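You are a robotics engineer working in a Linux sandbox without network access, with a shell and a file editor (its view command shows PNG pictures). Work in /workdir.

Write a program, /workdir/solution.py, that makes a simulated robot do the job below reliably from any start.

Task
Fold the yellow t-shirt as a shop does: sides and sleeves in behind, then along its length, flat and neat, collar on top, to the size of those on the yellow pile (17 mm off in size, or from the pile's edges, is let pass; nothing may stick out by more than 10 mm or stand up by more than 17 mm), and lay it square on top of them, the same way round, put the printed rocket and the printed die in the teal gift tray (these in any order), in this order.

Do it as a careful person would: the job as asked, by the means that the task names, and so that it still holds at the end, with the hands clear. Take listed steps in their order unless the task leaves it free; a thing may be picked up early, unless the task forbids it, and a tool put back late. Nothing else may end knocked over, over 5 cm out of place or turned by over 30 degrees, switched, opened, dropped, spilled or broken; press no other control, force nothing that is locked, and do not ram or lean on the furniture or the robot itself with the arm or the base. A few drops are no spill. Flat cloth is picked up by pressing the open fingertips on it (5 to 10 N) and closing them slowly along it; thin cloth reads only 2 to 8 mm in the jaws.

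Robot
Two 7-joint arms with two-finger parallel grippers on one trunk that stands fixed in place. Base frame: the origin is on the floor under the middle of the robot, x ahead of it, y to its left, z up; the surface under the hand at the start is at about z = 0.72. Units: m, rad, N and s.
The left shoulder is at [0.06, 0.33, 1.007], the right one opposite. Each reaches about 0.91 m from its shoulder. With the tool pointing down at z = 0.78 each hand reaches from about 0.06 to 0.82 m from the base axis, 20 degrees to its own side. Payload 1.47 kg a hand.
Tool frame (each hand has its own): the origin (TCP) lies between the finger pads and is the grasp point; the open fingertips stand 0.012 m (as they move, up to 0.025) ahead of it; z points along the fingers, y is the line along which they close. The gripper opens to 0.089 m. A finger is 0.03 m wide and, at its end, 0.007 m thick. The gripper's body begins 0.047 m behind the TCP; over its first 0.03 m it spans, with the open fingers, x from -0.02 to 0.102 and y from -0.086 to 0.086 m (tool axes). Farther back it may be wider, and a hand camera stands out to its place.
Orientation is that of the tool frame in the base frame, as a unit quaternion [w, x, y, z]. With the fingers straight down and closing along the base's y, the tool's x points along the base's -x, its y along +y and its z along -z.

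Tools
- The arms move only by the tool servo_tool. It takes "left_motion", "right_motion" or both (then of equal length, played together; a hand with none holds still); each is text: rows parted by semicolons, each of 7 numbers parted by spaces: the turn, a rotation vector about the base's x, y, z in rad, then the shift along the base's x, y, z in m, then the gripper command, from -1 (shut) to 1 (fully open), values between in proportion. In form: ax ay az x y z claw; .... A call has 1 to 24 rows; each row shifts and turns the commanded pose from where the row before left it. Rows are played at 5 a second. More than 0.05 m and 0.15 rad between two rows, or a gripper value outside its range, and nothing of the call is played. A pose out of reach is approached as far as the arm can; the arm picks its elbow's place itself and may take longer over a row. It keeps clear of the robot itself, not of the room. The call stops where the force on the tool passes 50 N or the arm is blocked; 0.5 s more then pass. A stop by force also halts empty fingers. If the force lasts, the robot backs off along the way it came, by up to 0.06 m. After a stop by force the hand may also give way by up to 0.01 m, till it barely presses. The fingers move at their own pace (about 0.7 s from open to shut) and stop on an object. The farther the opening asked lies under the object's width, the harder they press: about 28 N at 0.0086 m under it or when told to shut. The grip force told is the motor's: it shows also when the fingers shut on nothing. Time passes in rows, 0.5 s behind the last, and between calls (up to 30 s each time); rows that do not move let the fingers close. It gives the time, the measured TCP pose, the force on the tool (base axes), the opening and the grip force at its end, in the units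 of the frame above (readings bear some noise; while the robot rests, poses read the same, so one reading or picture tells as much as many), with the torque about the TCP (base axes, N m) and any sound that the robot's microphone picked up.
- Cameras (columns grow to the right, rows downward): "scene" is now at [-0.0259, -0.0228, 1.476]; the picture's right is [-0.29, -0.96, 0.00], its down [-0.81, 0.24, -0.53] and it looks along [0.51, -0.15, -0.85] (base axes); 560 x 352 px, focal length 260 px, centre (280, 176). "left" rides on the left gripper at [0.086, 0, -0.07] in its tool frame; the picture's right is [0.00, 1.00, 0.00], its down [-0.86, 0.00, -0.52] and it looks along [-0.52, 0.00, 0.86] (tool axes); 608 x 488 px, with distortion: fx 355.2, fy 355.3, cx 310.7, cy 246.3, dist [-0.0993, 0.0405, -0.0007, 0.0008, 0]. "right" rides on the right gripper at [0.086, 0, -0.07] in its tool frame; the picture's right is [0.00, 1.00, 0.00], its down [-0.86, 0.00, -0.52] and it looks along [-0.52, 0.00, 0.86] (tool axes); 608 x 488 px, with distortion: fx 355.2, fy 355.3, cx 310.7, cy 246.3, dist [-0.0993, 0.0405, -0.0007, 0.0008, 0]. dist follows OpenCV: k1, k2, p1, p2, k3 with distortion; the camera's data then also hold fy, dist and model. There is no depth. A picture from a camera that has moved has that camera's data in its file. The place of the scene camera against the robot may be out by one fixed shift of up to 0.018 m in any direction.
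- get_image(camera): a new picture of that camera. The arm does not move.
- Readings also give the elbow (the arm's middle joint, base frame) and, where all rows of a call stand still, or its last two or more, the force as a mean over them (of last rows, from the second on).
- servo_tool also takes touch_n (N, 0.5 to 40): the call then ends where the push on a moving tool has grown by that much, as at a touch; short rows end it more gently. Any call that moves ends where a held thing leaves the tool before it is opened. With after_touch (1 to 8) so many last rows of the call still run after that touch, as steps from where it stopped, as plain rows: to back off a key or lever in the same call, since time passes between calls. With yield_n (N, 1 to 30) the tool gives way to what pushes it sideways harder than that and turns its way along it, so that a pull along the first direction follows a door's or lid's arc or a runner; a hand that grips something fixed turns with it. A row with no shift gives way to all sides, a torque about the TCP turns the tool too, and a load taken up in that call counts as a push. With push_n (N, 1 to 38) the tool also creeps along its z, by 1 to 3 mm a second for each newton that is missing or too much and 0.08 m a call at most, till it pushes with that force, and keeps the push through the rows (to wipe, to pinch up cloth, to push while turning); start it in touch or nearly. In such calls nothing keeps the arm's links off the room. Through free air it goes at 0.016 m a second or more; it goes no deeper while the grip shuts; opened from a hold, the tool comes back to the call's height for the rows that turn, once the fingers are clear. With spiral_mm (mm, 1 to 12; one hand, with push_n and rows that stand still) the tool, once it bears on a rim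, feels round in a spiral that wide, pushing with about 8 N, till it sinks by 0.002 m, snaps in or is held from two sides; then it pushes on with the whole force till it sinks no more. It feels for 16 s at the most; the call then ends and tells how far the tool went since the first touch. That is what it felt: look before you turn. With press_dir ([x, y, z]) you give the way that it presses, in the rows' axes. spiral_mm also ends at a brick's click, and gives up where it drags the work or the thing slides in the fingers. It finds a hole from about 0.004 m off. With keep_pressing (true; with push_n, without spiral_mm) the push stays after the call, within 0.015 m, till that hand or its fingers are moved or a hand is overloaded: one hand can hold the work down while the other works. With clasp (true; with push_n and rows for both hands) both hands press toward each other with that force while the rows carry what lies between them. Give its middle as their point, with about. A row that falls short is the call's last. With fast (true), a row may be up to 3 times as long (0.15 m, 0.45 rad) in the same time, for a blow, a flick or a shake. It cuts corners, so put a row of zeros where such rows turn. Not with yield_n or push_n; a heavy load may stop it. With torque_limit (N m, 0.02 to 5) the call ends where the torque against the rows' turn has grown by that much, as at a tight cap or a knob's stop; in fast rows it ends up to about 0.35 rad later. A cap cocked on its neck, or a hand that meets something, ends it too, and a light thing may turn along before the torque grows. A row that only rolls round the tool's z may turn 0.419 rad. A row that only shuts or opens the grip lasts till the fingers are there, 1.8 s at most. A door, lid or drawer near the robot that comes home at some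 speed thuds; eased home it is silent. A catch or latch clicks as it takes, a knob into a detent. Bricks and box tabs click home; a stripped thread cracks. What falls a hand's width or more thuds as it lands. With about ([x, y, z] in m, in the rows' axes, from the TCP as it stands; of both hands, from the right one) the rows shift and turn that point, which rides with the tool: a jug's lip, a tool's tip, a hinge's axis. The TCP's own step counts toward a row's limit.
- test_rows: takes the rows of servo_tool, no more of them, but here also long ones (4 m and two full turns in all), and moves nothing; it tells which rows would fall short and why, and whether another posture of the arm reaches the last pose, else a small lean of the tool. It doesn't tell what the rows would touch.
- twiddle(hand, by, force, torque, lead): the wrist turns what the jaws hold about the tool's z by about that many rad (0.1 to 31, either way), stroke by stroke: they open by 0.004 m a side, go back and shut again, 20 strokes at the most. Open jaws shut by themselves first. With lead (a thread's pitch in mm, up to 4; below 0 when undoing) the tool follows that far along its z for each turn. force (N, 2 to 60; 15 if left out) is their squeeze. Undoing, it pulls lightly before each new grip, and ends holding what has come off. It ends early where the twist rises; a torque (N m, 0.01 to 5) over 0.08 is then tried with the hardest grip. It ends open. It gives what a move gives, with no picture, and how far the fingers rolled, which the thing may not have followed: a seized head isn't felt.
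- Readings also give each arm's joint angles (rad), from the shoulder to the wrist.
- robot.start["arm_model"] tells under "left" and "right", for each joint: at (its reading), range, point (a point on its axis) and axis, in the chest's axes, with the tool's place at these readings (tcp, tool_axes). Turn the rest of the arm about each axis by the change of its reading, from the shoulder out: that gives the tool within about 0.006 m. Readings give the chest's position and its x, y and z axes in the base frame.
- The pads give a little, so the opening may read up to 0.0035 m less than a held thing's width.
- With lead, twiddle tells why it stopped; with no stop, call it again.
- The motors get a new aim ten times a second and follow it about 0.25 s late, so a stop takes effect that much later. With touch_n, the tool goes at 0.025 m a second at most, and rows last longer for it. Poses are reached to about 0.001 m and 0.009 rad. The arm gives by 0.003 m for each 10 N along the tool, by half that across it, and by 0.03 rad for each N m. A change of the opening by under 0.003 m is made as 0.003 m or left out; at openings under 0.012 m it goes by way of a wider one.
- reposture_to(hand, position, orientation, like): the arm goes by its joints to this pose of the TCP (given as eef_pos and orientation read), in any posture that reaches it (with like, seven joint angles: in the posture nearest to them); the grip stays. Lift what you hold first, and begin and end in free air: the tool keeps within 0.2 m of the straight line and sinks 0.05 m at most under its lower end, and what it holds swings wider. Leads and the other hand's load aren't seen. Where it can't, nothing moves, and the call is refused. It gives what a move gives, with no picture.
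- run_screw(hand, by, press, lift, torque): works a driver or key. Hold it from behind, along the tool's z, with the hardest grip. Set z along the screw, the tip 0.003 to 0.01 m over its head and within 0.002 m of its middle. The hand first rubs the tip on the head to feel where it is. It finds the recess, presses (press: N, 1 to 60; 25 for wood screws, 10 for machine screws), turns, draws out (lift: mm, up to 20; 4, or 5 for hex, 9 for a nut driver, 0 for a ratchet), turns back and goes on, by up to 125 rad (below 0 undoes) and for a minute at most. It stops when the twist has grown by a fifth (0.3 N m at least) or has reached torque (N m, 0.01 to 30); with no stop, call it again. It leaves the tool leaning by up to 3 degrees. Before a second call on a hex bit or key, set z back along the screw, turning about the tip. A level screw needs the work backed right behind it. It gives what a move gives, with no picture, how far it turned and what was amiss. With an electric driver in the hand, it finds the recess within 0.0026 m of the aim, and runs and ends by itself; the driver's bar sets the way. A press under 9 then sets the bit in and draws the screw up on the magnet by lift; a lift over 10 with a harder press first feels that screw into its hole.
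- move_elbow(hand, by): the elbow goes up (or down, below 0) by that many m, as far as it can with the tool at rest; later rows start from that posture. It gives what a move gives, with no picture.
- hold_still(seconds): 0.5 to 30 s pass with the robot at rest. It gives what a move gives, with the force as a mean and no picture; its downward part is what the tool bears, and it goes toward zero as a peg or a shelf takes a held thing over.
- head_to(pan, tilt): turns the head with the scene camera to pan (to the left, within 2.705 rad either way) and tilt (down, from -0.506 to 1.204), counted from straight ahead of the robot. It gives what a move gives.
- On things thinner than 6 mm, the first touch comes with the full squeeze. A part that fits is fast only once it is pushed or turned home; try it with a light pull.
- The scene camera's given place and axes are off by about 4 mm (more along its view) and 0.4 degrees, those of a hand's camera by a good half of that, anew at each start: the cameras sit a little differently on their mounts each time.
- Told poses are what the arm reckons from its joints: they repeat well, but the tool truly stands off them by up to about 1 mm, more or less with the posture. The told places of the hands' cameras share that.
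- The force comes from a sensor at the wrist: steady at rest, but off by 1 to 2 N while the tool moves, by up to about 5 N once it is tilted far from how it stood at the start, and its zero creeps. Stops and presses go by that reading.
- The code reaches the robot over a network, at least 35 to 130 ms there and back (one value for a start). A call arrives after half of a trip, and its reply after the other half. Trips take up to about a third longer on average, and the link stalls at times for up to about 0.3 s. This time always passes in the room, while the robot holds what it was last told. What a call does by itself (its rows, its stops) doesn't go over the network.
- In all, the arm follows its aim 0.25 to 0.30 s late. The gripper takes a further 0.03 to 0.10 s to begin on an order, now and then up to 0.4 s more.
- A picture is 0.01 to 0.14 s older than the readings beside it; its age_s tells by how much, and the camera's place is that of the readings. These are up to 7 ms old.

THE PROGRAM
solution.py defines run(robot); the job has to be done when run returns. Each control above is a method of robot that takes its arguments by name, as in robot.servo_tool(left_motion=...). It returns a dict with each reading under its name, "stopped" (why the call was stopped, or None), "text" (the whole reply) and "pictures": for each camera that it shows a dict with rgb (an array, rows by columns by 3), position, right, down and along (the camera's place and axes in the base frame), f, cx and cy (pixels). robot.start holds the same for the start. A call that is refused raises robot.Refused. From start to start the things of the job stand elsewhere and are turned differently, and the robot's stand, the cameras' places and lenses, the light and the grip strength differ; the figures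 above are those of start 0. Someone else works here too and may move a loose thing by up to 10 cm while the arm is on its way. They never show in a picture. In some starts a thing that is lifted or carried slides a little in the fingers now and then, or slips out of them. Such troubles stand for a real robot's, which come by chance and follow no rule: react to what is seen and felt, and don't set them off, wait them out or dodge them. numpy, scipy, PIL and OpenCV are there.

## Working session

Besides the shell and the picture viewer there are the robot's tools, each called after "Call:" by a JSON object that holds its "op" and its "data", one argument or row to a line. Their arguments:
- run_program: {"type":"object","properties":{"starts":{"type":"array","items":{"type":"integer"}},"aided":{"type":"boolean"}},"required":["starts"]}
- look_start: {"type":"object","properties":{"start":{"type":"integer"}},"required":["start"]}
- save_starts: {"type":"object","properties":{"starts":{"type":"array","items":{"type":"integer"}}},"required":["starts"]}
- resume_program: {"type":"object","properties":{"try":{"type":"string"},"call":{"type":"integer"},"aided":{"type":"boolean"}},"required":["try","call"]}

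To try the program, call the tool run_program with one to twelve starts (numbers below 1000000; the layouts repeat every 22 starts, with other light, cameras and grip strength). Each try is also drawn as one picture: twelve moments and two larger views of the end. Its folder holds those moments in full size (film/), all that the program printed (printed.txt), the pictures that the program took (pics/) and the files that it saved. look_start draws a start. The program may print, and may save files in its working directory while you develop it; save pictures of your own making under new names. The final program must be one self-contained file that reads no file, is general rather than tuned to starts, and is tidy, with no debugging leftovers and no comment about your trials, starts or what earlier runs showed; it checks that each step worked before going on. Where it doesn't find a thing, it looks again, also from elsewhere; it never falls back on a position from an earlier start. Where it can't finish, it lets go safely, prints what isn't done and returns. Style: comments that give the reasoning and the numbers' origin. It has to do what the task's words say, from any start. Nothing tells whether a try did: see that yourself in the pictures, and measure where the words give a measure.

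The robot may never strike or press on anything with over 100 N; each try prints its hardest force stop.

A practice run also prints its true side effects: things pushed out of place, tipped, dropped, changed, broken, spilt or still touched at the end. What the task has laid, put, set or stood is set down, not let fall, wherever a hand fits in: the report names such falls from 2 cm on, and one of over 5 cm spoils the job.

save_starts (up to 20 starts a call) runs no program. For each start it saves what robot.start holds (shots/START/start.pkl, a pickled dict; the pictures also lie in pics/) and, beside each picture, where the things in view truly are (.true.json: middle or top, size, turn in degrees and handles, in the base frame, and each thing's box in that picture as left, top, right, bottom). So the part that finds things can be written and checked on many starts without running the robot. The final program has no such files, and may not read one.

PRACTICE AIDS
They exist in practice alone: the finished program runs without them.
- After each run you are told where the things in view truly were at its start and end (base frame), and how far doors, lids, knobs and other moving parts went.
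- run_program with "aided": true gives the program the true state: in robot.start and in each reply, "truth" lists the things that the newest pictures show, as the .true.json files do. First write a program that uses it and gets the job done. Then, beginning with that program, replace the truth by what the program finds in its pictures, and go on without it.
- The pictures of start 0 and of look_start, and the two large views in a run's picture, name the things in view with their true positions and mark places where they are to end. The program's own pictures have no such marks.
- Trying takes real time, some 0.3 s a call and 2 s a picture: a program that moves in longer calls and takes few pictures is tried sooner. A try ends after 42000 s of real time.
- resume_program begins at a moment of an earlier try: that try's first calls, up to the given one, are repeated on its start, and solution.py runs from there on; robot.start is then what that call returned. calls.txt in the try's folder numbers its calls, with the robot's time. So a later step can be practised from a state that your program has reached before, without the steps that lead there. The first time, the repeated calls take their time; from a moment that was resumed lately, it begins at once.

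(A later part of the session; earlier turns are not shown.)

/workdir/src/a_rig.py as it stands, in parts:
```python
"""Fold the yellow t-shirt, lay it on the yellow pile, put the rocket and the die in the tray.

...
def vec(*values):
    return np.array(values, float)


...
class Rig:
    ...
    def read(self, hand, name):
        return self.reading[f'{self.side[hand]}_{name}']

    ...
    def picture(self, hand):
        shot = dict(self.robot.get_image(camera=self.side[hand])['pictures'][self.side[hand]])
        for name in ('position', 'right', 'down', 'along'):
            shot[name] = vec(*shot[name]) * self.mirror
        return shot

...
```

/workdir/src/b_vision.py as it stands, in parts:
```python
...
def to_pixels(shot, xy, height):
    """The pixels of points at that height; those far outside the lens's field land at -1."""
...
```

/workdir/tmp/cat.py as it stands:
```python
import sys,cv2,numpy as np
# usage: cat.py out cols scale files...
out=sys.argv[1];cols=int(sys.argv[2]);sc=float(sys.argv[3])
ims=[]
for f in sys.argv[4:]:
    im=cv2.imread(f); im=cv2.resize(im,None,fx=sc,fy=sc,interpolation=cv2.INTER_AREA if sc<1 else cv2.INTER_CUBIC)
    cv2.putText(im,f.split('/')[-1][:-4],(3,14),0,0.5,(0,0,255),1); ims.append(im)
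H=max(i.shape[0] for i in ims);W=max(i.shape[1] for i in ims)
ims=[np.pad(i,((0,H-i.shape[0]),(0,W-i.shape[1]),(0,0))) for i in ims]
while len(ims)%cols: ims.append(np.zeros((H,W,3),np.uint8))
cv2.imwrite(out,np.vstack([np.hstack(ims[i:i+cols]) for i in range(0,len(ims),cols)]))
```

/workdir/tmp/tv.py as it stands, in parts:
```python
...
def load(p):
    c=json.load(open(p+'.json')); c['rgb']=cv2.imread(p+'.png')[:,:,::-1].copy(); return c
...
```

```bash
cd /workdir
for s in 18 22 51 11 41 58 2 26 60 17 25 53; do echo == $s; grep -E "^(OP2|OP3|PACKAGE|PILE|MISSED)|TEXT" runs/011_start$s/log.txt | cut -c1-200 | sed -E 's/([0-9]\.[0-9]{3})[0-9]+/\1/g'; grep PIC runs/011_start$s/log.txt | grep -oE "p[0-9]+_[^ ]*|\('yellow t', \[[^]]*\], None, [0-9.]+" | sed 's/shirt_onto_pile-//' | awk '/^p/{n=$1;next}{printf "%s:%s ", substr(n,1,12), $NF}'; echo; done
```

```text
== 18
OP2 fold [ 0.358 -0.231] -74.399 corner [0.55  0.028] 0.254 tip [ 0.716 -0.248] 0.340
OP3 middle [ 0.453 -0.203] -73.707 width 0.193 taper 0.546 len 0.445
OP3 outer end [0.305, 0.317] nominal 0.322 sides (0.281, 0.475) hands 0.379
PACKAGE [ 0.426 -0.109] -73.662 (0.219, 0.200) fill 0.930
PILE [ 0.472 -0.546] 3.821 0.219 0.180 print -0.016 0.003
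   TEXT ["stopped in row 3 (right hand): the force on the tool changed by as much as was asked; the commanded pose now lies on the row's line, as far along as the tool got"]
PILE [ 0.482 -0.342] 8.417 0.217 0.187 print -0.015 0.006
PILE [ 0.469 -0.346] 9.277 0.233 0.202 print -0.020 0.013
PILE [ 0.451 -0.538] 2.174 0.234 0.202 print -0.021 0.012
PILE [ 0.45  -0.542] 0.713 0.234 0.202 print -0.022 0.013
PILE [ 0.45  -0.542] 0.637 0.234 0.203 print -0.022 0.013
MISSED the rocket was moved
   TEXT ["stopped in row 6 (left hand): the force on the tool changed by as much as was asked; the commanded pose now lies on the row's line, as far along as the tool got"]
   TEXT ["stopped in row 6 (left hand): the force on the tool changed by as much as was asked; the commanded pose now lies on the row's line, as far along as the tool got"]
p01_shirt_on:0.728 p02_shirt_on:0.728 p03_shirt_on:0.728 p04_shirt_on:0.728 p05_fold_sec:0.742 p06_fold_in_:0.745 p07_fold_in_:0.851 p08_fold_in_:0.851 p09_see_pack:0.752 p10_see_pile:0.752 p11_see_pile:0.752 p12_lay_on_p:1.019 p14_lay_on_p:0.8 p15_see_pile:0.801 p16_side_vie:0.801 p17_return_p:0.801 p18_return_p:0.801 p19_return_p:0.801 p20_fill_tra:0.801 p21_fill_tra:0.801 p22_fill_tra:0.801 p23_fill_tra:0.801 p24_fill_tra:0.801 p25_fill_tra:0.801 p26_fill_tra:0.801 p27_fill_tra:0.801 p28_fill_tra:0.801 p29_fill_tra:0.801 p30_fill_tra:0.801 p31_fill_tra:0.801 p32_fill_tra:0.801 p33_fill_tra:0.801 p34_fill_tra:0.801 p35_fill_tra:0.801 p36_fill_tra:0.801 
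== 22
   TEXT ['left hand out of reach, approached as far as the arm can: row 2 (row 2: the arm would meet the other arm; short by 0.007 m and 0.035 rad)']
OP2 fold [ 0.316 -0.253] -80.834 corner [ 0.528 -0.015] 0.247 tip [ 0.662 -0.308] 0.332
OP3 middle [ 0.414 -0.234] -81.249 width 0.191 taper -1.044 len 0.444
OP3 outer end [0.284, 0.299] nominal 0.302 sides (0.274, 0.462) hands 0.372
PACKAGE [ 0.394 -0.142] -82.748 (0.217, 0.199) fill 0.930
PILE [ 0.498 -0.614] 1.473 0.217 0.180 print -0.016 0.001
   TEXT ["stopped in row 3 (right hand): the force on the tool changed by as much as was asked; the commanded pose now lies on the row's line, as far along as the tool got"]
PILE [ 0.482 -0.368] 6.531 0.219 0.179 print -0.016 0.003
PILE [ 0.48  -0.366] -84.116 0.212 0.231 print -0.015 -0.006
PILE [ 0.498 -0.607] -88.891 0.213 0.231 print -0.015 -0.006
   TEXT ["stopped in row 6 (left hand): the force on the tool changed by as much as was asked; the commanded pose now lies on the row's line, as far along as the tool got"]
   TEXT ["stopped in row 6 (left hand): the force on the tool changed by as much as was asked; the commanded pose now lies on the row's line, as far along as the tool got"]
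p01_shirt_on:0.73 p02_shirt_on:0.73 p03_shirt_on:0.73 p04_shirt_on:0.73 p05_turn_ove:0.751 p06_fold_sec:0.739 p07_fold_in_:0.745 p08_fold_in_:0.848 p09_fold_in_:0.848 p10_see_pack:0.756 p11_see_pile:0.756 p12_see_pile:0.756 p13_lay_on_p:1.008 p15_lay_on_p:0.799 p16_see_pile:0.799 p17_side_vie:0.799 p18_return_p:0.799 p19_fill_tra:0.799 p20_fill_tra:0.799 p21_fill_tra:0.799 p22_fill_tra:0.799 p23_fill_tra:0.799 p24_fill_tra:0.799 p25_fill_tra:0.799 p26_fill_tra:0.799 p27_fill_tra:0.799 p28_fill_tra:0.799 p29_fill_tra:0.799 
== 51
OP2 fold [ 0.309 -0.309] -75.465 corner [ 0.5   -0.053] 0.248 tip [ 0.656 -0.337] 0.328
OP3 middle [ 0.403 -0.277] -75.410 width 0.190 taper -0.191 len 0.458
OP3 outer end [0.378, 0.369] nominal 0.368 sides (0.247, 0.439) hands 0.321
PACKAGE [ 0.402 -0.182] -75.964 (0.227, 0.194) fill 0.901
PILE [ 0.647 -0.647] -19.495 0.221 0.181 print -0.017 0.003
   TEXT ["stopped in row 3 (right hand): the force on the tool changed by as much as was asked; the commanded pose now lies on the row's line, as far along as the tool got"]
PILE [ 0.451 -0.416] 3.319 0.224 0.180 print -0.018 0.003
   TEXT ['left hand out of reach, approached as far as the arm can: row 4 (row 4: the arm would meet the other arm; short by 0.011 m and 0.0 rad)']
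   TEXT ['left hand out of reach, approached as far as the arm can: row 2 (row 2: the arm would meet the other arm; short by 0.006 m and 0.0 rad)']
PILE [ 0.448 -0.42 ] -85.340 0.226 0.238 print -0.023 -0.005
   TEXT ["stopped in row 5 (right hand): the force on the tool changed by as much as was asked; the commanded pose now lies on the row's line, as far along as the tool got"]
p01_shirt_on:0.728 p02_shirt_on:0.728 p03_shirt_on:0.728 p04_shirt_on:0.728 p05_turn_ove:0.749 p06_fold_sec:0.739 p07_fold_in_:0.745 p08_fold_in_:0.842 p09_fold_in_:0.842 p10_see_pack:0.765 p11_see_pile:0.765 p12_see_pile:0.765 p13_lay_on_p:1.026 p15_lay_on_p:0.797 p16_see_pile:0.798 p17_side_vie:0.798 p18_return_p:0.803 
== 11
   TEXT ['left hand out of reach, approached as far as the arm can: row 3 (row 3: the arm would meet the other arm; short by 0.01 m and 0.0 rad)']
   TEXT ['left hand out of reach, approached as far as the arm can: row 1 (row 1: the arm would meet the other arm; short by 0.029 m and 0.0 rad)']
   TEXT ['stops so far: 1', 'stopped in row 1 (left hand): the arm was blocked (arm near the other arm); the commanded pose is now the measured one']
p01_shirt_on:0.728 p02_shirt_on:0.728 p03_shirt_on:0.728 p04_shirt_on:0.728 
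== 41
OP2 fold [ 0.326 -0.209] -79.338 corner [0.53 0.03] 0.244 tip [ 0.667 -0.253] 0.326
OP3 middle [ 0.422 -0.189] -79.037 width 0.184 taper 1.441 len 0.440
OP3 outer end [0.252, 0.262] nominal 0.274 sides (0.282, 0.476) hands 0.380
PACKAGE [ 0.402 -0.098] -78.454 (0.213, 0.186) fill 0.944
PILE [ 0.636 -0.673] 6.712 0.217 0.179 print -0.016 0.002
   TEXT ["stopped in row 3 (right hand): the force on the tool changed by as much as was asked; the commanded pose now lies on the row's line, as far along as the tool got"]
PILE [ 0.49  -0.366] 14.603 0.246 0.262 print -0.019 0.011
   TEXT ['stops so far: 1, the hardest at 51 N', 'stopped in row 1 (right hand): the force on the tool passed its limit at 51 N (the readings are from after the stop) (hand on the other arm); the comm
p01_shirt_on:0.729 p02_shirt_on:0.729 p03_shirt_on:0.729 p04_shirt_on:0.729 p05_turn_ove:0.749 p06_fold_sec:0.742 p07_fold_in_:0.745 p08_fold_in_:0.852 p09_fold_in_:0.852 p10_see_pack:0.757 p11_see_pile:0.757 p12_see_pile:0.757 p13_see_pile:0.757 
== 58
OP2 fold [ 0.323 -0.206] -79.414 corner [0.535 0.037] 0.253 tip [ 0.678 -0.254] 0.340
OP3 middle [ 0.42  -0.187] -78.972 width 0.186 taper 1.126 len 0.445
OP3 outer end [0.264, 0.256] nominal 0.260 sides (0.290, 0.480) hands 0.376
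PACKAGE [ 0.407 -0.096] -79.965 (0.215, 0.191) fill 0.921
PILE [ 0.569 -0.581] -5.252 0.218 0.180 print -0.016 0.002
   TEXT ["stopped in row 3 (right hand): the force on the tool changed by as much as was asked; the commanded pose now lies on the row's line, as far along as the tool got"]
PILE [ 0.504 -0.383] 18.057 0.255 0.291 print -0.017 0.016
PILE [ 0.502 -0.38 ] 15.483 0.244 0.274 print -0.009 -0.005
   TEXT ["stopped in row 5 (right hand): the force on the tool changed by as much as was asked; the commanded pose now lies on the row's line, as far along as the tool got"]
p01_shirt_on:0.728 p02_shirt_on:0.728 p03_shirt_on:0.728 p04_shirt_on:0.728 p05_fold_sec:0.738 p06_fold_in_:0.743 p07_fold_in_:0.843 p08_fold_in_:0.843 p09_see_pack:0.757 p10_see_pile:0.757 p11_see_pile:0.757 p12_see_pile:0.757 p13_lay_on_p:1.018 p15_lay_on_p:0.797 p16_see_pile:0.793 p17_side_vie:0.793 p18_return_p:0.807 
== 2
OP2 fold [ 0.296 -0.214] -74.292 corner [ 0.582 -0.35 ] 0.238 tip [ 0.596 -0.024] 0.339
OP3 middle [ 0.394 -0.191] -74.719 width 0.193 taper -0.711 len 0.449
OP3 outer end [0.276, 0.274] nominal 0.298 sides (0.241, 0.436) hands 0.329
PACKAGE [ 0.382 -0.099] -82.400 (0.222, 0.212) fill 0.879
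PILE [ 0.714 -0.478] 151.415 0.221 0.182 print -0.017 -0.002
   TEXT ["stopped in row 3 (left hand): the force on the tool changed by as much as was asked; the commanded pose now lies on the row's line, as far along as the tool got"]
PILE [ 0.426 -0.331] -168.111 0.221 0.182 print -0.016 -0.003
PILE [ 0.438 -0.328] -169.466 0.235 0.238 print -0.024 -0.022
   TEXT ['stops so far: 1', 'stopped in row 1 (left hand): the arm was blocked; the commanded pose is now the measured one']
p01_shirt_on:0.729 p02_shirt_on:0.729 p03_shirt_on:0.729 p04_shirt_on:0.729 p05_turn_ove:0.755 p06_fold_sec:0.741 p07_fold_in_:0.746 p08_fold_in_:0.838 p09_fold_in_:0.839 p10_see_pack:0.777 p11_see_pile:0.777 p12_see_pile:0.777 p13_lay_on_p:1.022 p15_lay_on_p:0.807 p16_see_pile:0.798 p17_side_vie:0.798 
== 26
OP2 fold [ 0.29  -0.308] -74.308 corner [ 0.58 -0.44] 0.244 tip [ 0.592 -0.124] 0.340
OP3 middle [ 0.387 -0.286] -74.514 width 0.191 taper -0.334 len 0.444
OP3 outer end [0.381, 0.377] nominal 0.399 sides (0.204, 0.397) hands 0.298
PACKAGE [ 0.37  -0.199] -78.869 (0.218, 0.200) fill 0.918
PILE [ 0.601 -0.7  ] 167.053 0.220 0.180 print -0.017 -0.003
   TEXT ["stopped in row 3 (left hand): the force on the tool changed by as much as was asked; the commanded pose now lies on the row's line, as far along as the tool got"]
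PILE [ 0.425 -0.423] -170.051 0.219 0.180 print -0.017 -0.002
PILE [ 0.434 -0.426] -169.931 0.222 0.229 print -0.023 -0.019
PILE [ 0.607 -0.698] 163.645 0.221 0.238 print -0.023 -0.023
   TEXT ["stopped in row 6 (right hand): the force on the tool changed by as much as was asked; the commanded pose now lies on the row's line, as far along as the tool got"]
   TEXT ["stopped in row 6 (right hand): the force on the tool changed by as much as was asked; the commanded pose now lies on the row's line, as far along as the tool got"]
p01_shirt_on:0.729 p02_shirt_on:0.729 p03_shirt_on:0.729 p04_shirt_on:0.729 p05_turn_ove:0.756 p06_fold_sec:0.74 p07_fold_in_:0.745 p08_fold_in_:0.845 p09_fold_in_:0.846 p10_see_pack:0.761 p11_see_pile:0.761 p12_see_pile:0.761 p13_lay_on_p:1.013 p15_lay_on_p:0.804 p16_see_pile:0.8 p17_side_vie:0.8 p18_return_p:0.799 p19_fill_tra:0.799 p20_fill_tra:0.799 p21_fill_tra:0.799 p22_fill_tra:0.799 p23_fill_tra:0.799 p24_fill_tra:0.799 p25_fill_tra:0.799 p26_fill_tra:0.799 p27_fill_tra:0.799 p28_fill_tra:0.799 p29_fill_tra:0.799 
== 60
OP2 fold [ 0.31  -0.206] -80.023 corner [ 0.569 -0.37 ] 0.227 tip [ 0.623 -0.058] 0.334
OP3 middle [ 0.407 -0.192] -80.032 width 0.190 taper -0.371 len 0.446
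   TEXT ['left hand out of reach, approached as far as the arm can: row 1 (row 1: the arm would meet the other arm; short by 0.014 m and 0.0 rad)']
OP3 middle [ 0.408 -0.188] -80.018 width 0.192 taper -0.292 len 0.446
OP3 middle [ 0.407 -0.186] -80.324 width 0.193 taper -0.248 len 0.446
p01_shirt_on:0.728 p02_shirt_on:0.728 p03_shirt_on:0.728 p04_shirt_on:0.728 p05_turn_ove:0.754 p06_fold_sec:0.74 p07_fold_in_:0.746 p08_fold_in_:0.746 p09_fold_in_:0.746 
== 17
OP2 fold [ 0.296 -0.323] -74.168 corner [ 0.578 -0.456] 0.234 tip [ 0.592 -0.137] 0.335
OP3 middle [ 0.393 -0.3  ] -74.466 width 0.193 taper -0.954 len 0.440
OP3 outer end [0.379, 0.387] nominal 0.411 sides (0.208, 0.410) hands 0.298
PACKAGE [ 0.385 -0.198] -74.546 (0.222, 0.248) fill 0.846
PILE [ 0.569 -0.684] 175.283 0.215 0.177 print -0.016 -0.002
   TEXT ["stopped in row 3 (left hand): the force on the tool changed by as much as was asked; the commanded pose now lies on the row's line, as far along as the tool got"]
PILE [ 0.428 -0.433] -160.115 0.215 0.177 print -0.016 -0.002
PILE [ 0.439 -0.424] -158.880 0.230 0.238 print -0.026 -0.020
PILE [ 0.579 -0.676] 170.061 0.229 0.238 print -0.027 -0.021
PILE [ 0.576 -0.689] 171.400 0.225 0.234 print -0.029 -0.022
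PILE [ 0.575 -0.688] 171.448 0.225 0.236 print -0.030 -0.021
MISSED the rocket was moved
   TEXT ["stopped in row 6 (right hand): the force on the tool changed by as much as was asked; the commanded pose now lies on the row's line, as far along as the tool got"]
   TEXT ["stopped in row 6 (right hand): the force on the tool changed by as much as was asked; the commanded pose now lies on the row's line, as far along as the tool got"]
p01_shirt_on:0.729 p02_shirt_on:0.729 p03_shirt_on:0.729 p04_shirt_on:0.729 p05_turn_ove:0.753 p06_fold_sec:0.74 p07_fold_in_:0.746 p08_fold_in_:0.839 p09_fold_in_:0.839 p10_see_pack:0.783 p11_see_pile:0.783 p12_see_pile:0.783 p13_lay_on_p:1.025 p15_lay_on_p:0.807 p16_see_pile:0.793 p17_side_vie:0.793 p18_return_p:0.791 p19_return_p:0.79 p20_return_p:0.79 p21_fill_tra:0.79 p22_fill_tra:0.79 p23_fill_tra:0.79 p24_fill_tra:0.79 p25_fill_tra:0.79 p26_fill_tra:0.79 p27_fill_tra:0.79 p28_fill_tra:0.79 p29_fill_tra:0.79 p30_fill_tra:0.79 p31_fill_tra:0.79 p32_fill_tra:0.79 p33_fill_tra:0.79 p34_fill_tra:0.79 p35_fill_tra:0.79 p36_fill_tra:0.79 
== 25
OP2 fold [ 0.308 -0.206] -79.764 corner [ 0.59  -0.364] 0.249 tip [ 0.626 -0.048] 0.341
OP3 middle [ 0.408 -0.192] -79.783 width 0.192 taper 0.674 len 0.451
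   TEXT ['left hand out of reach, approached as far as the arm can: row 5 (row 5: the arm would meet the other arm; short by 0.013 m and 0.0 rad)']
   TEXT ['left hand out of reach, approached as far as the arm can: row 1 (row 1: the arm would meet the other arm; short by 0.008 m and 0.0 rad)']
   TEXT ['left hand out of reach, approached as far as the arm can: row 1 (row 1: the arm would meet the other arm; short by 0.006 m and 0.0 rad)']
OP3 middle [ 0.407 -0.196] -79.354 width 0.192 taper 1.232 len 0.441
   TEXT ['left hand out of reach, approached as far as the arm can: row 3 (row 3: the arm would meet the other arm; short by 0.009 m and 0.0 rad)']
   TEXT ['left hand out of reach, approached as far as the arm can: row 1 (row 1: the arm would meet the other arm; short by 0.025 m and 0.0 rad)']
   TEXT ['left hand out of reach, approached as far as the arm can: row 1 (row 1: the arm would meet the other arm; short by 0.011 m and 0.0 rad)']
   TEXT ['left hand out of reach, approached as far as the arm can: row 1 (row 1: the arm would meet the other arm; short by 0.029 m and 0.0 rad)']
   TEXT ['left hand out of reach, approached as far as the arm can: row 1 (row 1: the arm would meet the other arm; short by 0.024 m and 0.0 rad)']
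p01_shirt_on:0.728 p02_shirt_on:0.728 p03_shirt_on:0.728 p04_shirt_on:0.728 p05_turn_ove:0.754 p06_fold_sec:0.741 p07_fold_in_:0.753 p08_fold_in_:0.752 
== 53
OP2 fold [ 0.294 -0.321] -75.118 corner [ 0.58  -0.453] 0.242 tip [ 0.591 -0.141] 0.333
OP3 middle [ 0.388 -0.299] -75.155 width 0.190 taper -0.602 len 0.440
OP3 middle [ 0.388 -0.296] -75.279 width 0.191 taper -0.667 len 0.435
OP3 middle [ 0.388 -0.294] -76.103 width 0.191 taper -0.280 len 0.437
p01_shirt_on:0.729 p02_shirt_on:0.729 p03_shirt_on:0.729 p04_shirt_on:0.729 p05_turn_ove:0.753 p06_fold_sec:0.741 p07_fold_in_:0.748 p08_fold_in_:0.746 p09_fold_in_:0.746 
```

```bash
cd /workdir; cat tmp/tv.py; cat > tmp/ov.py <<'E'
"""ov.py out run start[,start..] key[,key..] size : metric crops centred on the truth shirt centre (or camera), rows = starts"""
import sys,glob,json,cv2,numpy as np,os
exec(open('/workdir/src/a_rig.py').read()+open('/workdir/src/b_vision.py').read())
out,run,starts,keys=sys.argv[1:5]; half=float(sys.argv[5]) if len(sys.argv)>5 else 0.17; px=int(sys.argv[6]) if len(sys.argv)>6 else 340
cols=int(sys.argv[7]) if len(sys.argv)>7 else len(keys.split(','))
tiles=[]
for s in starts.split(','):
    for key in keys.split(','):
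        k,_,i=key.partition(':'); fs=sorted(f for f in glob.glob(f'/workdir/runs/{run}_start{s}/p*.json') if k in f)
        try: f=fs[int(i or 0)]
        except IndexError: tiles.append(np.zeros((px,px,3),np.uint8)); continue
        d=json.load(open(f)); m=vec(1,d['mirror'],1)
        shot={a:(np.array(v)*m if a in('position','right','down','along') else v) for a,v in d.items()}
        img=cv2.imread(f[:-5]+'.png'); t=[t for t in d['truth'] or [] if t['name']=='yellow t-shirt']
        c=(np.array(t[0]['centre'])*m) if t else np.array([*shot['position'][:2],0.75])
        if 'see_pile' in f and c[2]<0.745: c=np.array([*shot['position'][:2],0.755])
        u=np.linspace(half,-half,px); g=np.stack([c[0]+u[:,None]+0*u[None],c[1]+u[None]+0*u[:,None]],-1)
        im=cv2.remap(img,to_pixels(shot,g,c[2]-0.72),None,cv2.INTER_LINEAR)
        im=np.clip(im*(150/max(np.percentile(im,70),1)),0,255).astype(np.uint8)
        cv2.putText(im,f"{s} {os.path.basename(f)[:3]} {k} z{t[0]['top_z'] if t else ''}",(3,13),0,0.45,(0,0,255),1)
        tiles.append(im)
while len(tiles)%cols: tiles.append(np.zeros((px,px,3),np.uint8))
cv2.imwrite(out,np.vstack([np.hstack(tiles[i:i+cols]) for i in range(0,len(tiles),cols)]))
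E
python3 tmp/ov.py tmp/o.png 011 18,22,51,41,58,2,26,17,60,25,53 fold_in_length 0.26 400 4;  python3 tmp/ov.py tmp/o2.png 011 18,22,51,41,58,2,26,17 see_package,see_pile:2 0.17 380 4
```

```text
# tv.py out cols x0 x1 y0 y1 z res files(no ext)
import sys,json,numpy as np,cv2
exec(open('/workdir/vis1.py').read())
def load(p):
    c=json.load(open(p+'.json')); c['rgb']=cv2.imread(p+'.png')[:,:,::-1].copy(); return c
if __name__=='__main__':
    out=sys.argv[1];cols=int(sys.argv[2]);x0,x1,y0,y1,z,res=map(float,sys.argv[3:9])
    ims=[]
    for f in sys.argv[9:]:
        try: im=topview(load(f),x0,x1,y0,y1,z,res)[:,:,::-1].copy()
        except Exception as e: im=np.zeros((len(np.arange(x1,x0,-res)),len(np.arange(y1,y0,-res)),3),np.uint8)
        im=np.clip(im*(135/max(40,np.percentile(im[...,1],80))),0,255).astype(np.uint8)
        for x in np.arange(np.ceil(x0*10)/10,x1,0.1):
            for y in np.arange(np.ceil(y0*10)/10,y1,0.1): cv2.drawMarker(im,(int((y1-y)/res),int((x1-x)/res)),(255,255,255),0,5)
        cv2.putText(im,f.split('start')[-1],(3,14),0,0.5,(0,0,255),1); ims.append(im)
    while len(ims)%cols: ims.append(np.zeros_like(ims[0]))
    cv2.imwrite(out,np.vstack([np.hstack(ims[i:i+cols]) for i in range(0,len(ims),cols)]))
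```

View /workdir/tmp/o.png

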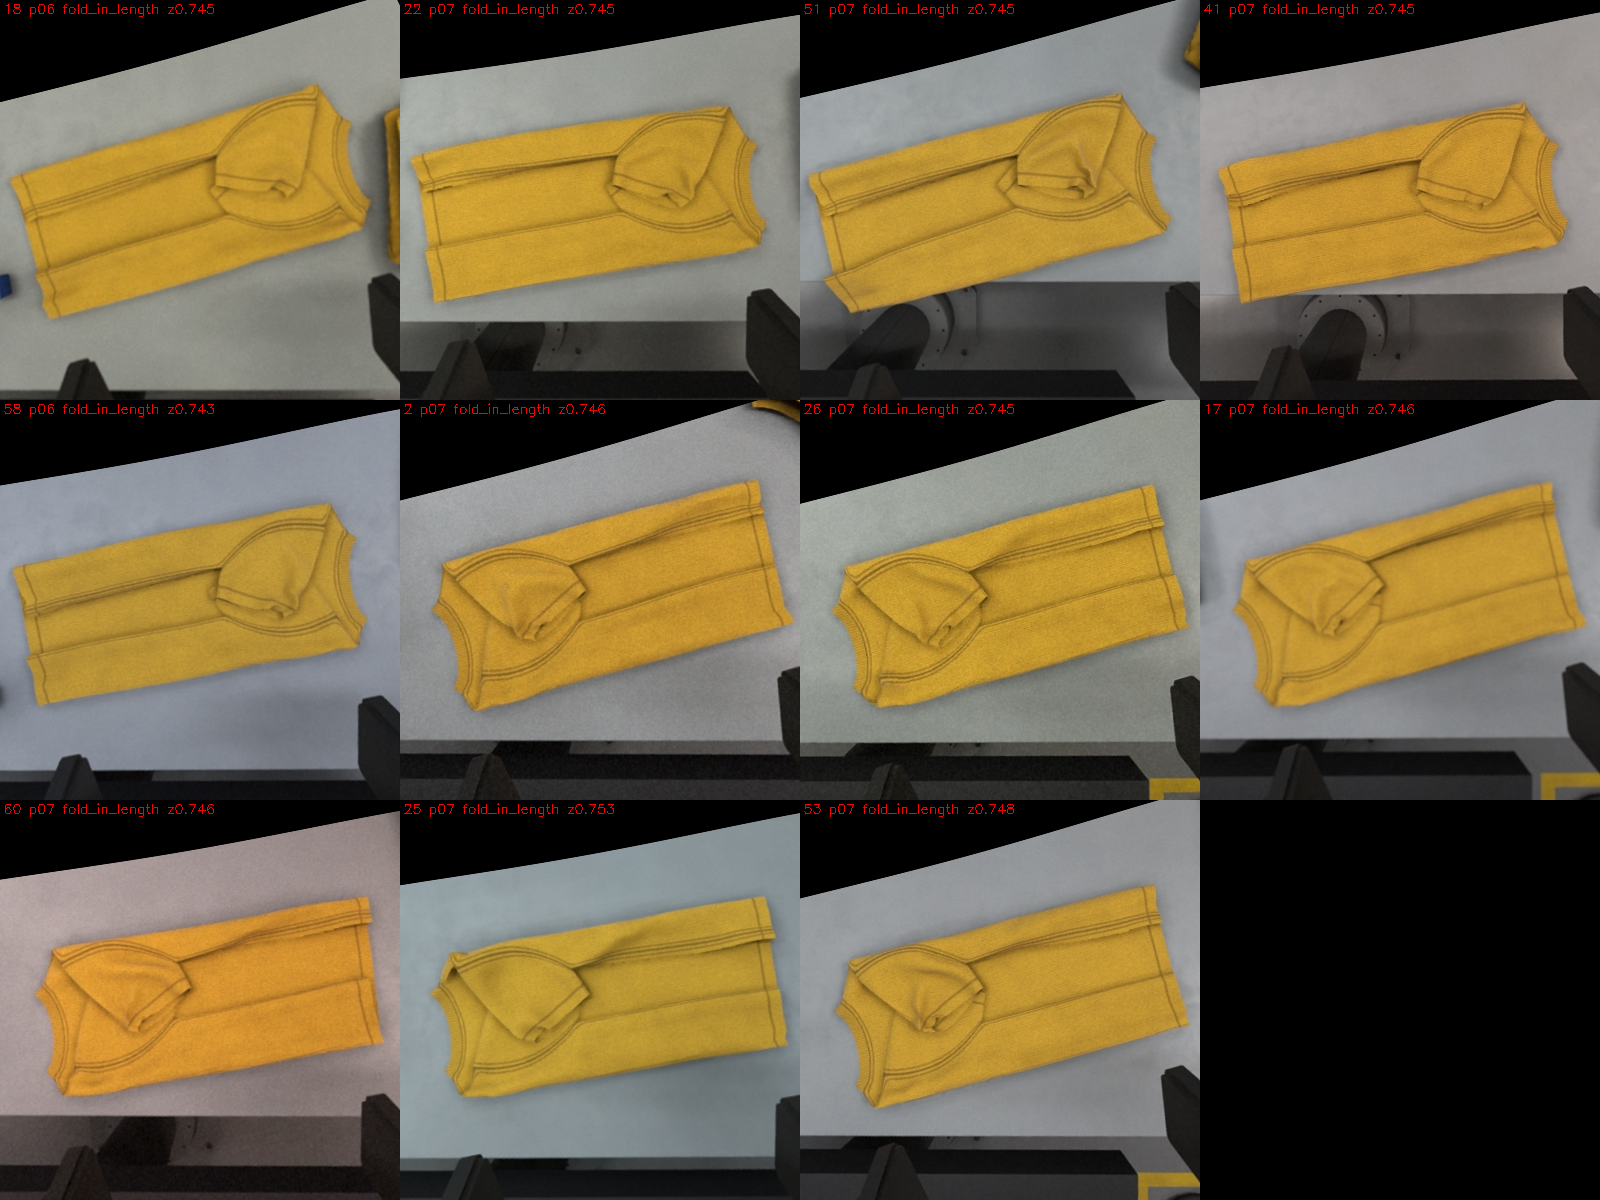

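View /workdir/tmp/o2.png

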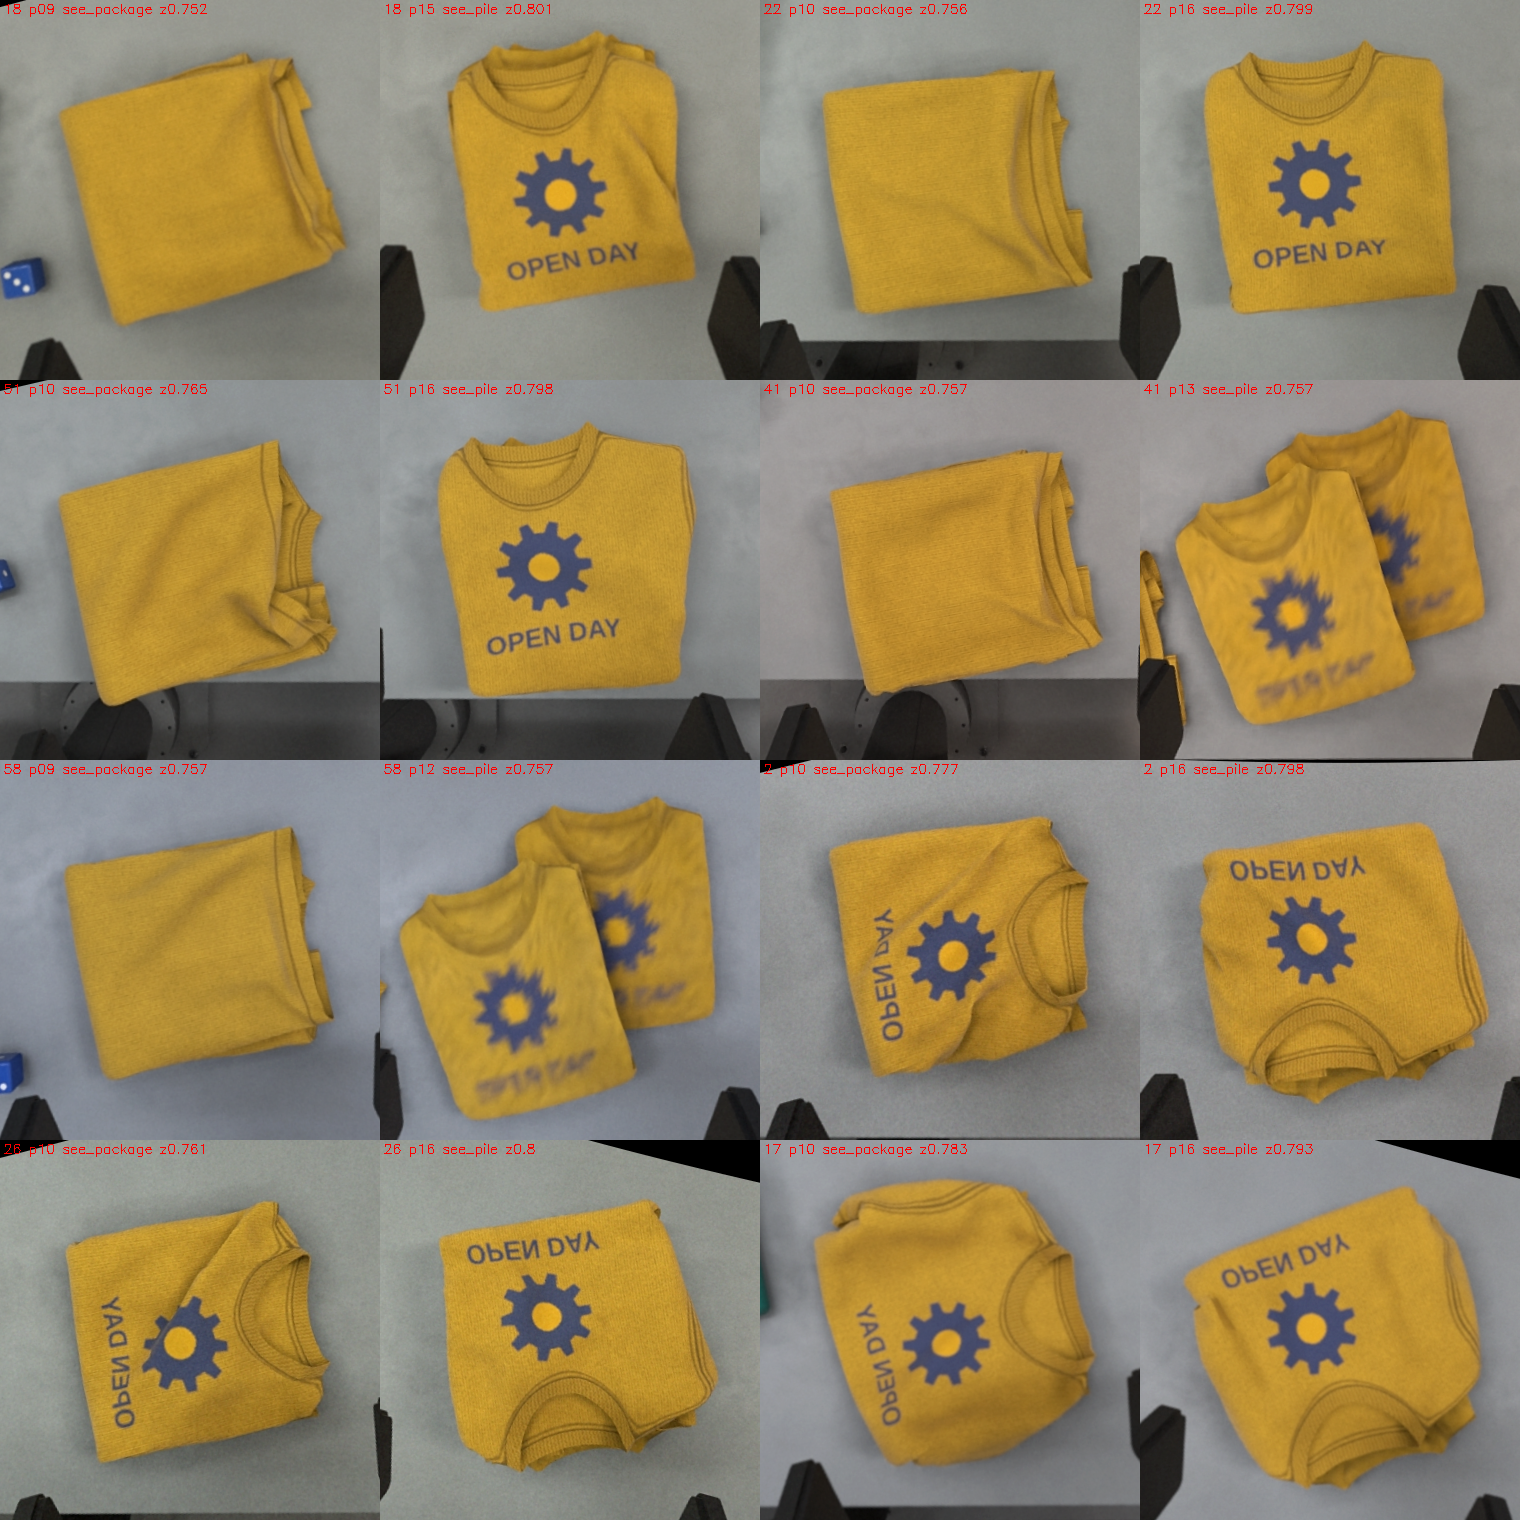

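```bash
cd /workdir
python3 tmp/cat.py tmp/o.png 3 0.85 runs/011_start{18,22,51,2,26,17}/p*side_view.png; python3 tmp/cat.py tmp/o2.png 3 0.9 runs/011_start{18,22,51,2,26,17}/p*head.png
```

```text
(no output)
```

View /workdir/tmp/o.png

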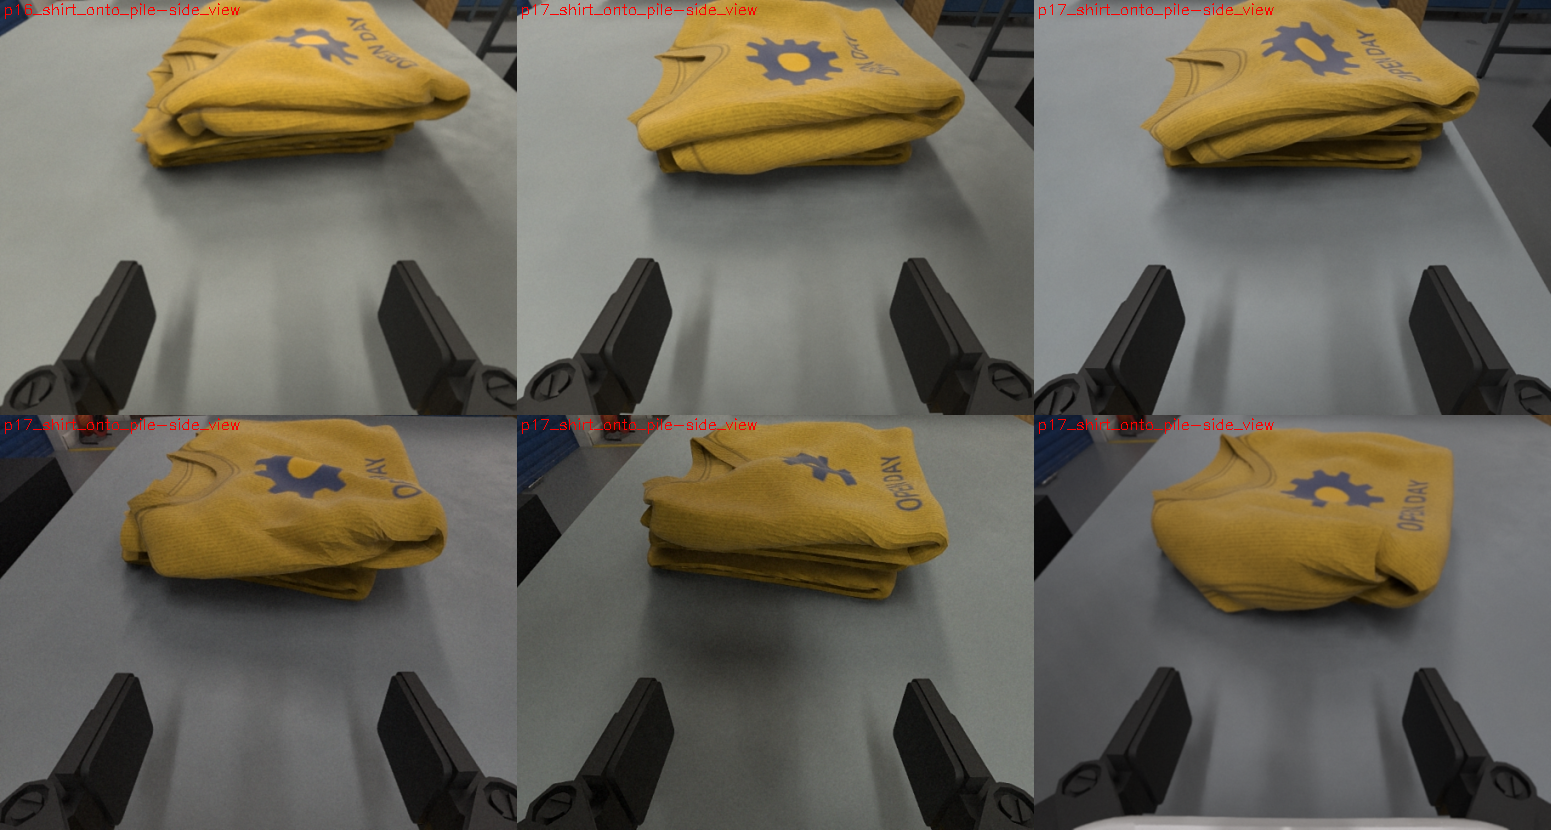

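View /workdir/tmp/o2.png

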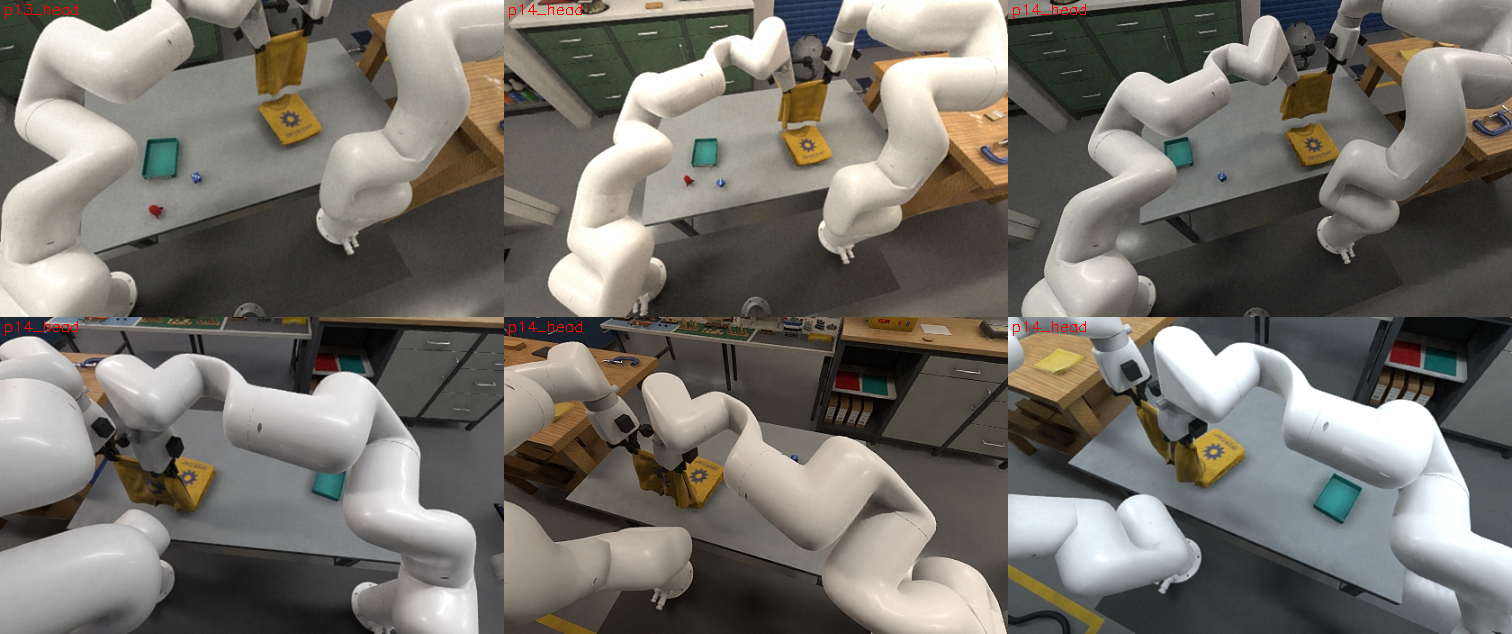

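```bash
cd /workdir; for s in 18 22 58 2 26 17 60 53; do echo == $s; python3 - $s <<'E'
import sys,re
L=open(f'/workdir/runs/011_start{sys.argv[1]}/log.txt').read().split('\n')
out={}
for i,l in enumerate(L):
    m=re.match(r'\s*[\d.]+\s+\d+ shirt_onto_pile\.(\w+)\.(?:take_fold_line\.)?pinch n=(\d+)',l)
    if m and m.group(1)!='turn_over':
        hs=[]
        for k in (1,2):
            r=re.match(r'\s+([io]) \[([^\]]*)\] F=\[([^\]]*)\] o=([\d.]+)',L[i+k])
            if r: hs.append('%s h%.0f F%.0f o%.1f'%(r.group(1),1000*float(r.group(2).split()[2]),float(r.group(3).split(',')[2]),1000*float(r.group(4))))
        out.setdefault(m.group(1),[]).append(' '.join(hs))
for k,v in out.items():
    if k!='fold_second_side': print(k[:8],' | '.join(v[1:4]))
E
done; for s in 11 25 41 2; do echo == $s; grep -B7 -m1 -E "blocked|passed its|meet the other" runs/011_start$s/log.txt | sed 's/shirt_onto_pile.//' | cut -c1-120; done
```

```text
== 18
fold_in_ i h3 F1 o34.0 o h3 F1 o34.0 | i h4 F8 o3.6 o h4 F6 o3.6 | i h25 F-0 o3.2 o h26 F-0 o3.6
lay_on_p i h9 F-0 o43.5 o h8 F0 o44.0 | i h12 F4 o8.4 o h10 F4 o8.0 | i h34 F-0 o8.4 o h33 F0 o7.6
== 22
fold_in_ i h5 F5 o40.8 o h4 F5 o41.5 | i h5 F5 o4.3 o h4 F5 o4.3 | i h27 F-0 o4.0 o h26 F-1 o4.0
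lay_on_p i h12 F1 o47.5 o h11 F-0 o48.0 | i h12 F3 o6.0 o h10 F5 o7.6 | i h35 F0 o6.0 o h32 F-1 o6.7
== 58
fold_in_ i h6 F1 o30.8 o h6 F2 o29.6 | i h5 F6 o6.5 o h5 F6 o2.7 | i h27 F0 o2.7 o h27 F-0 o2.7
lay_on_p i h13 F0 o41.1 o h11 F3 o41.7 | i h17 F2 o7.1 o h12 F2 o7.7 | i h41 F-0 o6.8 o h35 F-1 o7.1
== 2
fold_in_ i h3 F1 o34.1 o h4 F2 o33.5 | i h4 F6 o3.6 o h4 F6 o2.1 | i h26 F-0 o2.9 o h27 F-0 o2.1
lay_on_p i h10 F0 o44.7 o h9 F1 o44.5 | i h13 F4 o7.5 o h10 F4 o7.5 | i h36 F-1 o7.3 o h33 F-0 o7.3
== 26
fold_in_ i h5 F6 o40.5 o h4 F7 o40.9 | i h5 F5 o3.6 o h5 F5 o4.0 | i h28 F-0 o2.9 o h27 F-1 o2.9
lay_on_p i h12 F0 o48.5 o h11 F0 o47.7 | i h10 F4 o7.6 o h11 F5 o6.8 | i h33 F0 o7.2 o h33 F-0 o6.8
== 17
fold_in_ i h4 F1 o33.9 o h4 F2 o33.9 | i h4 F8 o2.4 o h5 F7 o2.9 | i h25 F0 o2.4 o h27 F0 o2.9
lay_on_p i h11 F1 o42.4 o h10 F0 o43.5 | i h13 F4 o7.2 o h6 F5 o6.7 | i h36 F0 o7.2 o h28 F0 o6.4
== 60
fold_in_ i h11 F0 o30.8 o h11 F-0 o29.6 | i h6 F2 o31.2 o h6 F1 o29.6 | i h4 F7 o1.6 o h4 F6 o0.0
== 53
fold_in_ i h6 F1 o30.7 o h6 F1 o29.9 | i h5 F8 o2.3 o h4 F8 o0.0 | i h25 F-1 o2.0 o h26 F0 o0.0
== 11
PLAN [ 0.345 -0.252] -80.0 crowding 0.0 hang 0.35179440532820605
 14.9   51 turn_over.take_fold_line.hover.travel n=12
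      i [ 0.34  -0.009  0.141  3.154  0.    -0.002] F=[0.0, -0.2, 0.1] o=0.04 g=0.0
      o [ 0.724 -0.207  0.141 -3.142  0.01   0.002] F=[-0.2, 0.0, 0.0] o=0.04 g=0.2
 16.2   56 turn_over.take_fold_line.hover n=5
      i [ 0.34  -0.101  0.113  3.148  0.    -0.002] F=[0.0, 0.2, 0.2] o=0.04 g=0.1
      o [ 0.723 -0.108  0.109 -3.134 -0.002 -0.006] F=[0.1, 0.2, 0.0] o=0.04 g=0.0 
   TEXT ['left hand out of reach, approached as far as the arm can: row 3 (row 3: the arm would meet the other arm; shor
== 25
      o [ 0.299 -0.022  0.026  0.179  0.036 -0.196] F=[-0.3, -0.1, 0.0] o=0.0035 g=4.1
 86.1 1657 fold_in_length.pinch n=2
      i [ 0.45  -0.005  0.006  3.321  0.042 -0.197] F=[0.1, -0.1, 0.2] o=0.0027 g=3.2
      o [ 0.299 -0.022  0.01   0.179  0.036 -0.196] F=[-0.1, -0.6, 0.2] o=0.0035 g=4.6
 87.8 1703 fold_in_length.pinch.let_go n=5
      i [ 0.444  0.029  0.027  3.319  0.042 -0.199] F=[0.3, 0.8, 0.1] o=0.0251 g=0.0
      o [ 0.294  0.001  0.024  0.179  0.034 -0.198] F=[-0.6, -0.1, -0.1] o=0.0248 g=0.1 
   TEXT ['left hand out of reach, approached as far as the arm can: row 5 (row 5: the arm would meet the other arm; shor
== 41
      o [ 0.464  0.001  0.067 -2.929 -0.01  -0.132] F=[0.5, -26.3, 0.9] o=0.0479 g=0.0
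132.6 2190 lay_on_pile.hover n=1
      i [ 0.311 -0.015  0.065  3.399  0.075 -0.156] F=[-2.0, 39.1, -1.8] o=0.0476 g=0.1
      o [ 0.466 -0.     0.067 -2.929 -0.004 -0.131] F=[2.2, -39.0, 2.0] o=0.0479 g=0.1
133.7 2193 lay_on_pile.hover n=1
      i [ 0.311 -0.013  0.064  3.422  0.076 -0.165] F=[0.7, 1.3, -0.2] o=0.0476 g=0.0
      o [ 0.461  0.     0.064 -2.915 -0.017 -0.113] F=[-1.1, -1.4, -1.4] o=0.0479 g=0.0 
   TEXT ['stops so far: 1, the hardest at 51 N', 'stopped in row 1 (right hand): the force on the tool passed its limit 
== 2
      o [ 0.809 -0.21   0.13  -5.001  0.192  0.582] F=[-0.5, -0.5, -0.5] o=0.0884 g=0.0
179.6 2979 return_pile.push_pile n=5
      o [ 0.816 -0.215  0.016 -5.019  0.187  0.501] F=[-3.7, -2.2, 25.7] o=0.0884 g=0.1
180.4 2998 return_pile.push_pile n=1
      o [ 0.814 -0.214  0.019 -5.008  0.182  0.531] F=[-3.5, -3.7, 37.4] o=0.0884 g=0.0
181.9 3045 return_pile.push_pile n=1
      o [ 0.814 -0.219  0.018 -5.004  0.168  0.503] F=[-0.4, 1.4, 1.6] o=0.0884 g=0.0 
   TEXT ['stops so far: 1', 'stopped in row 1 (left hand): the arm was blocked; the commanded pose is now the measured o
```

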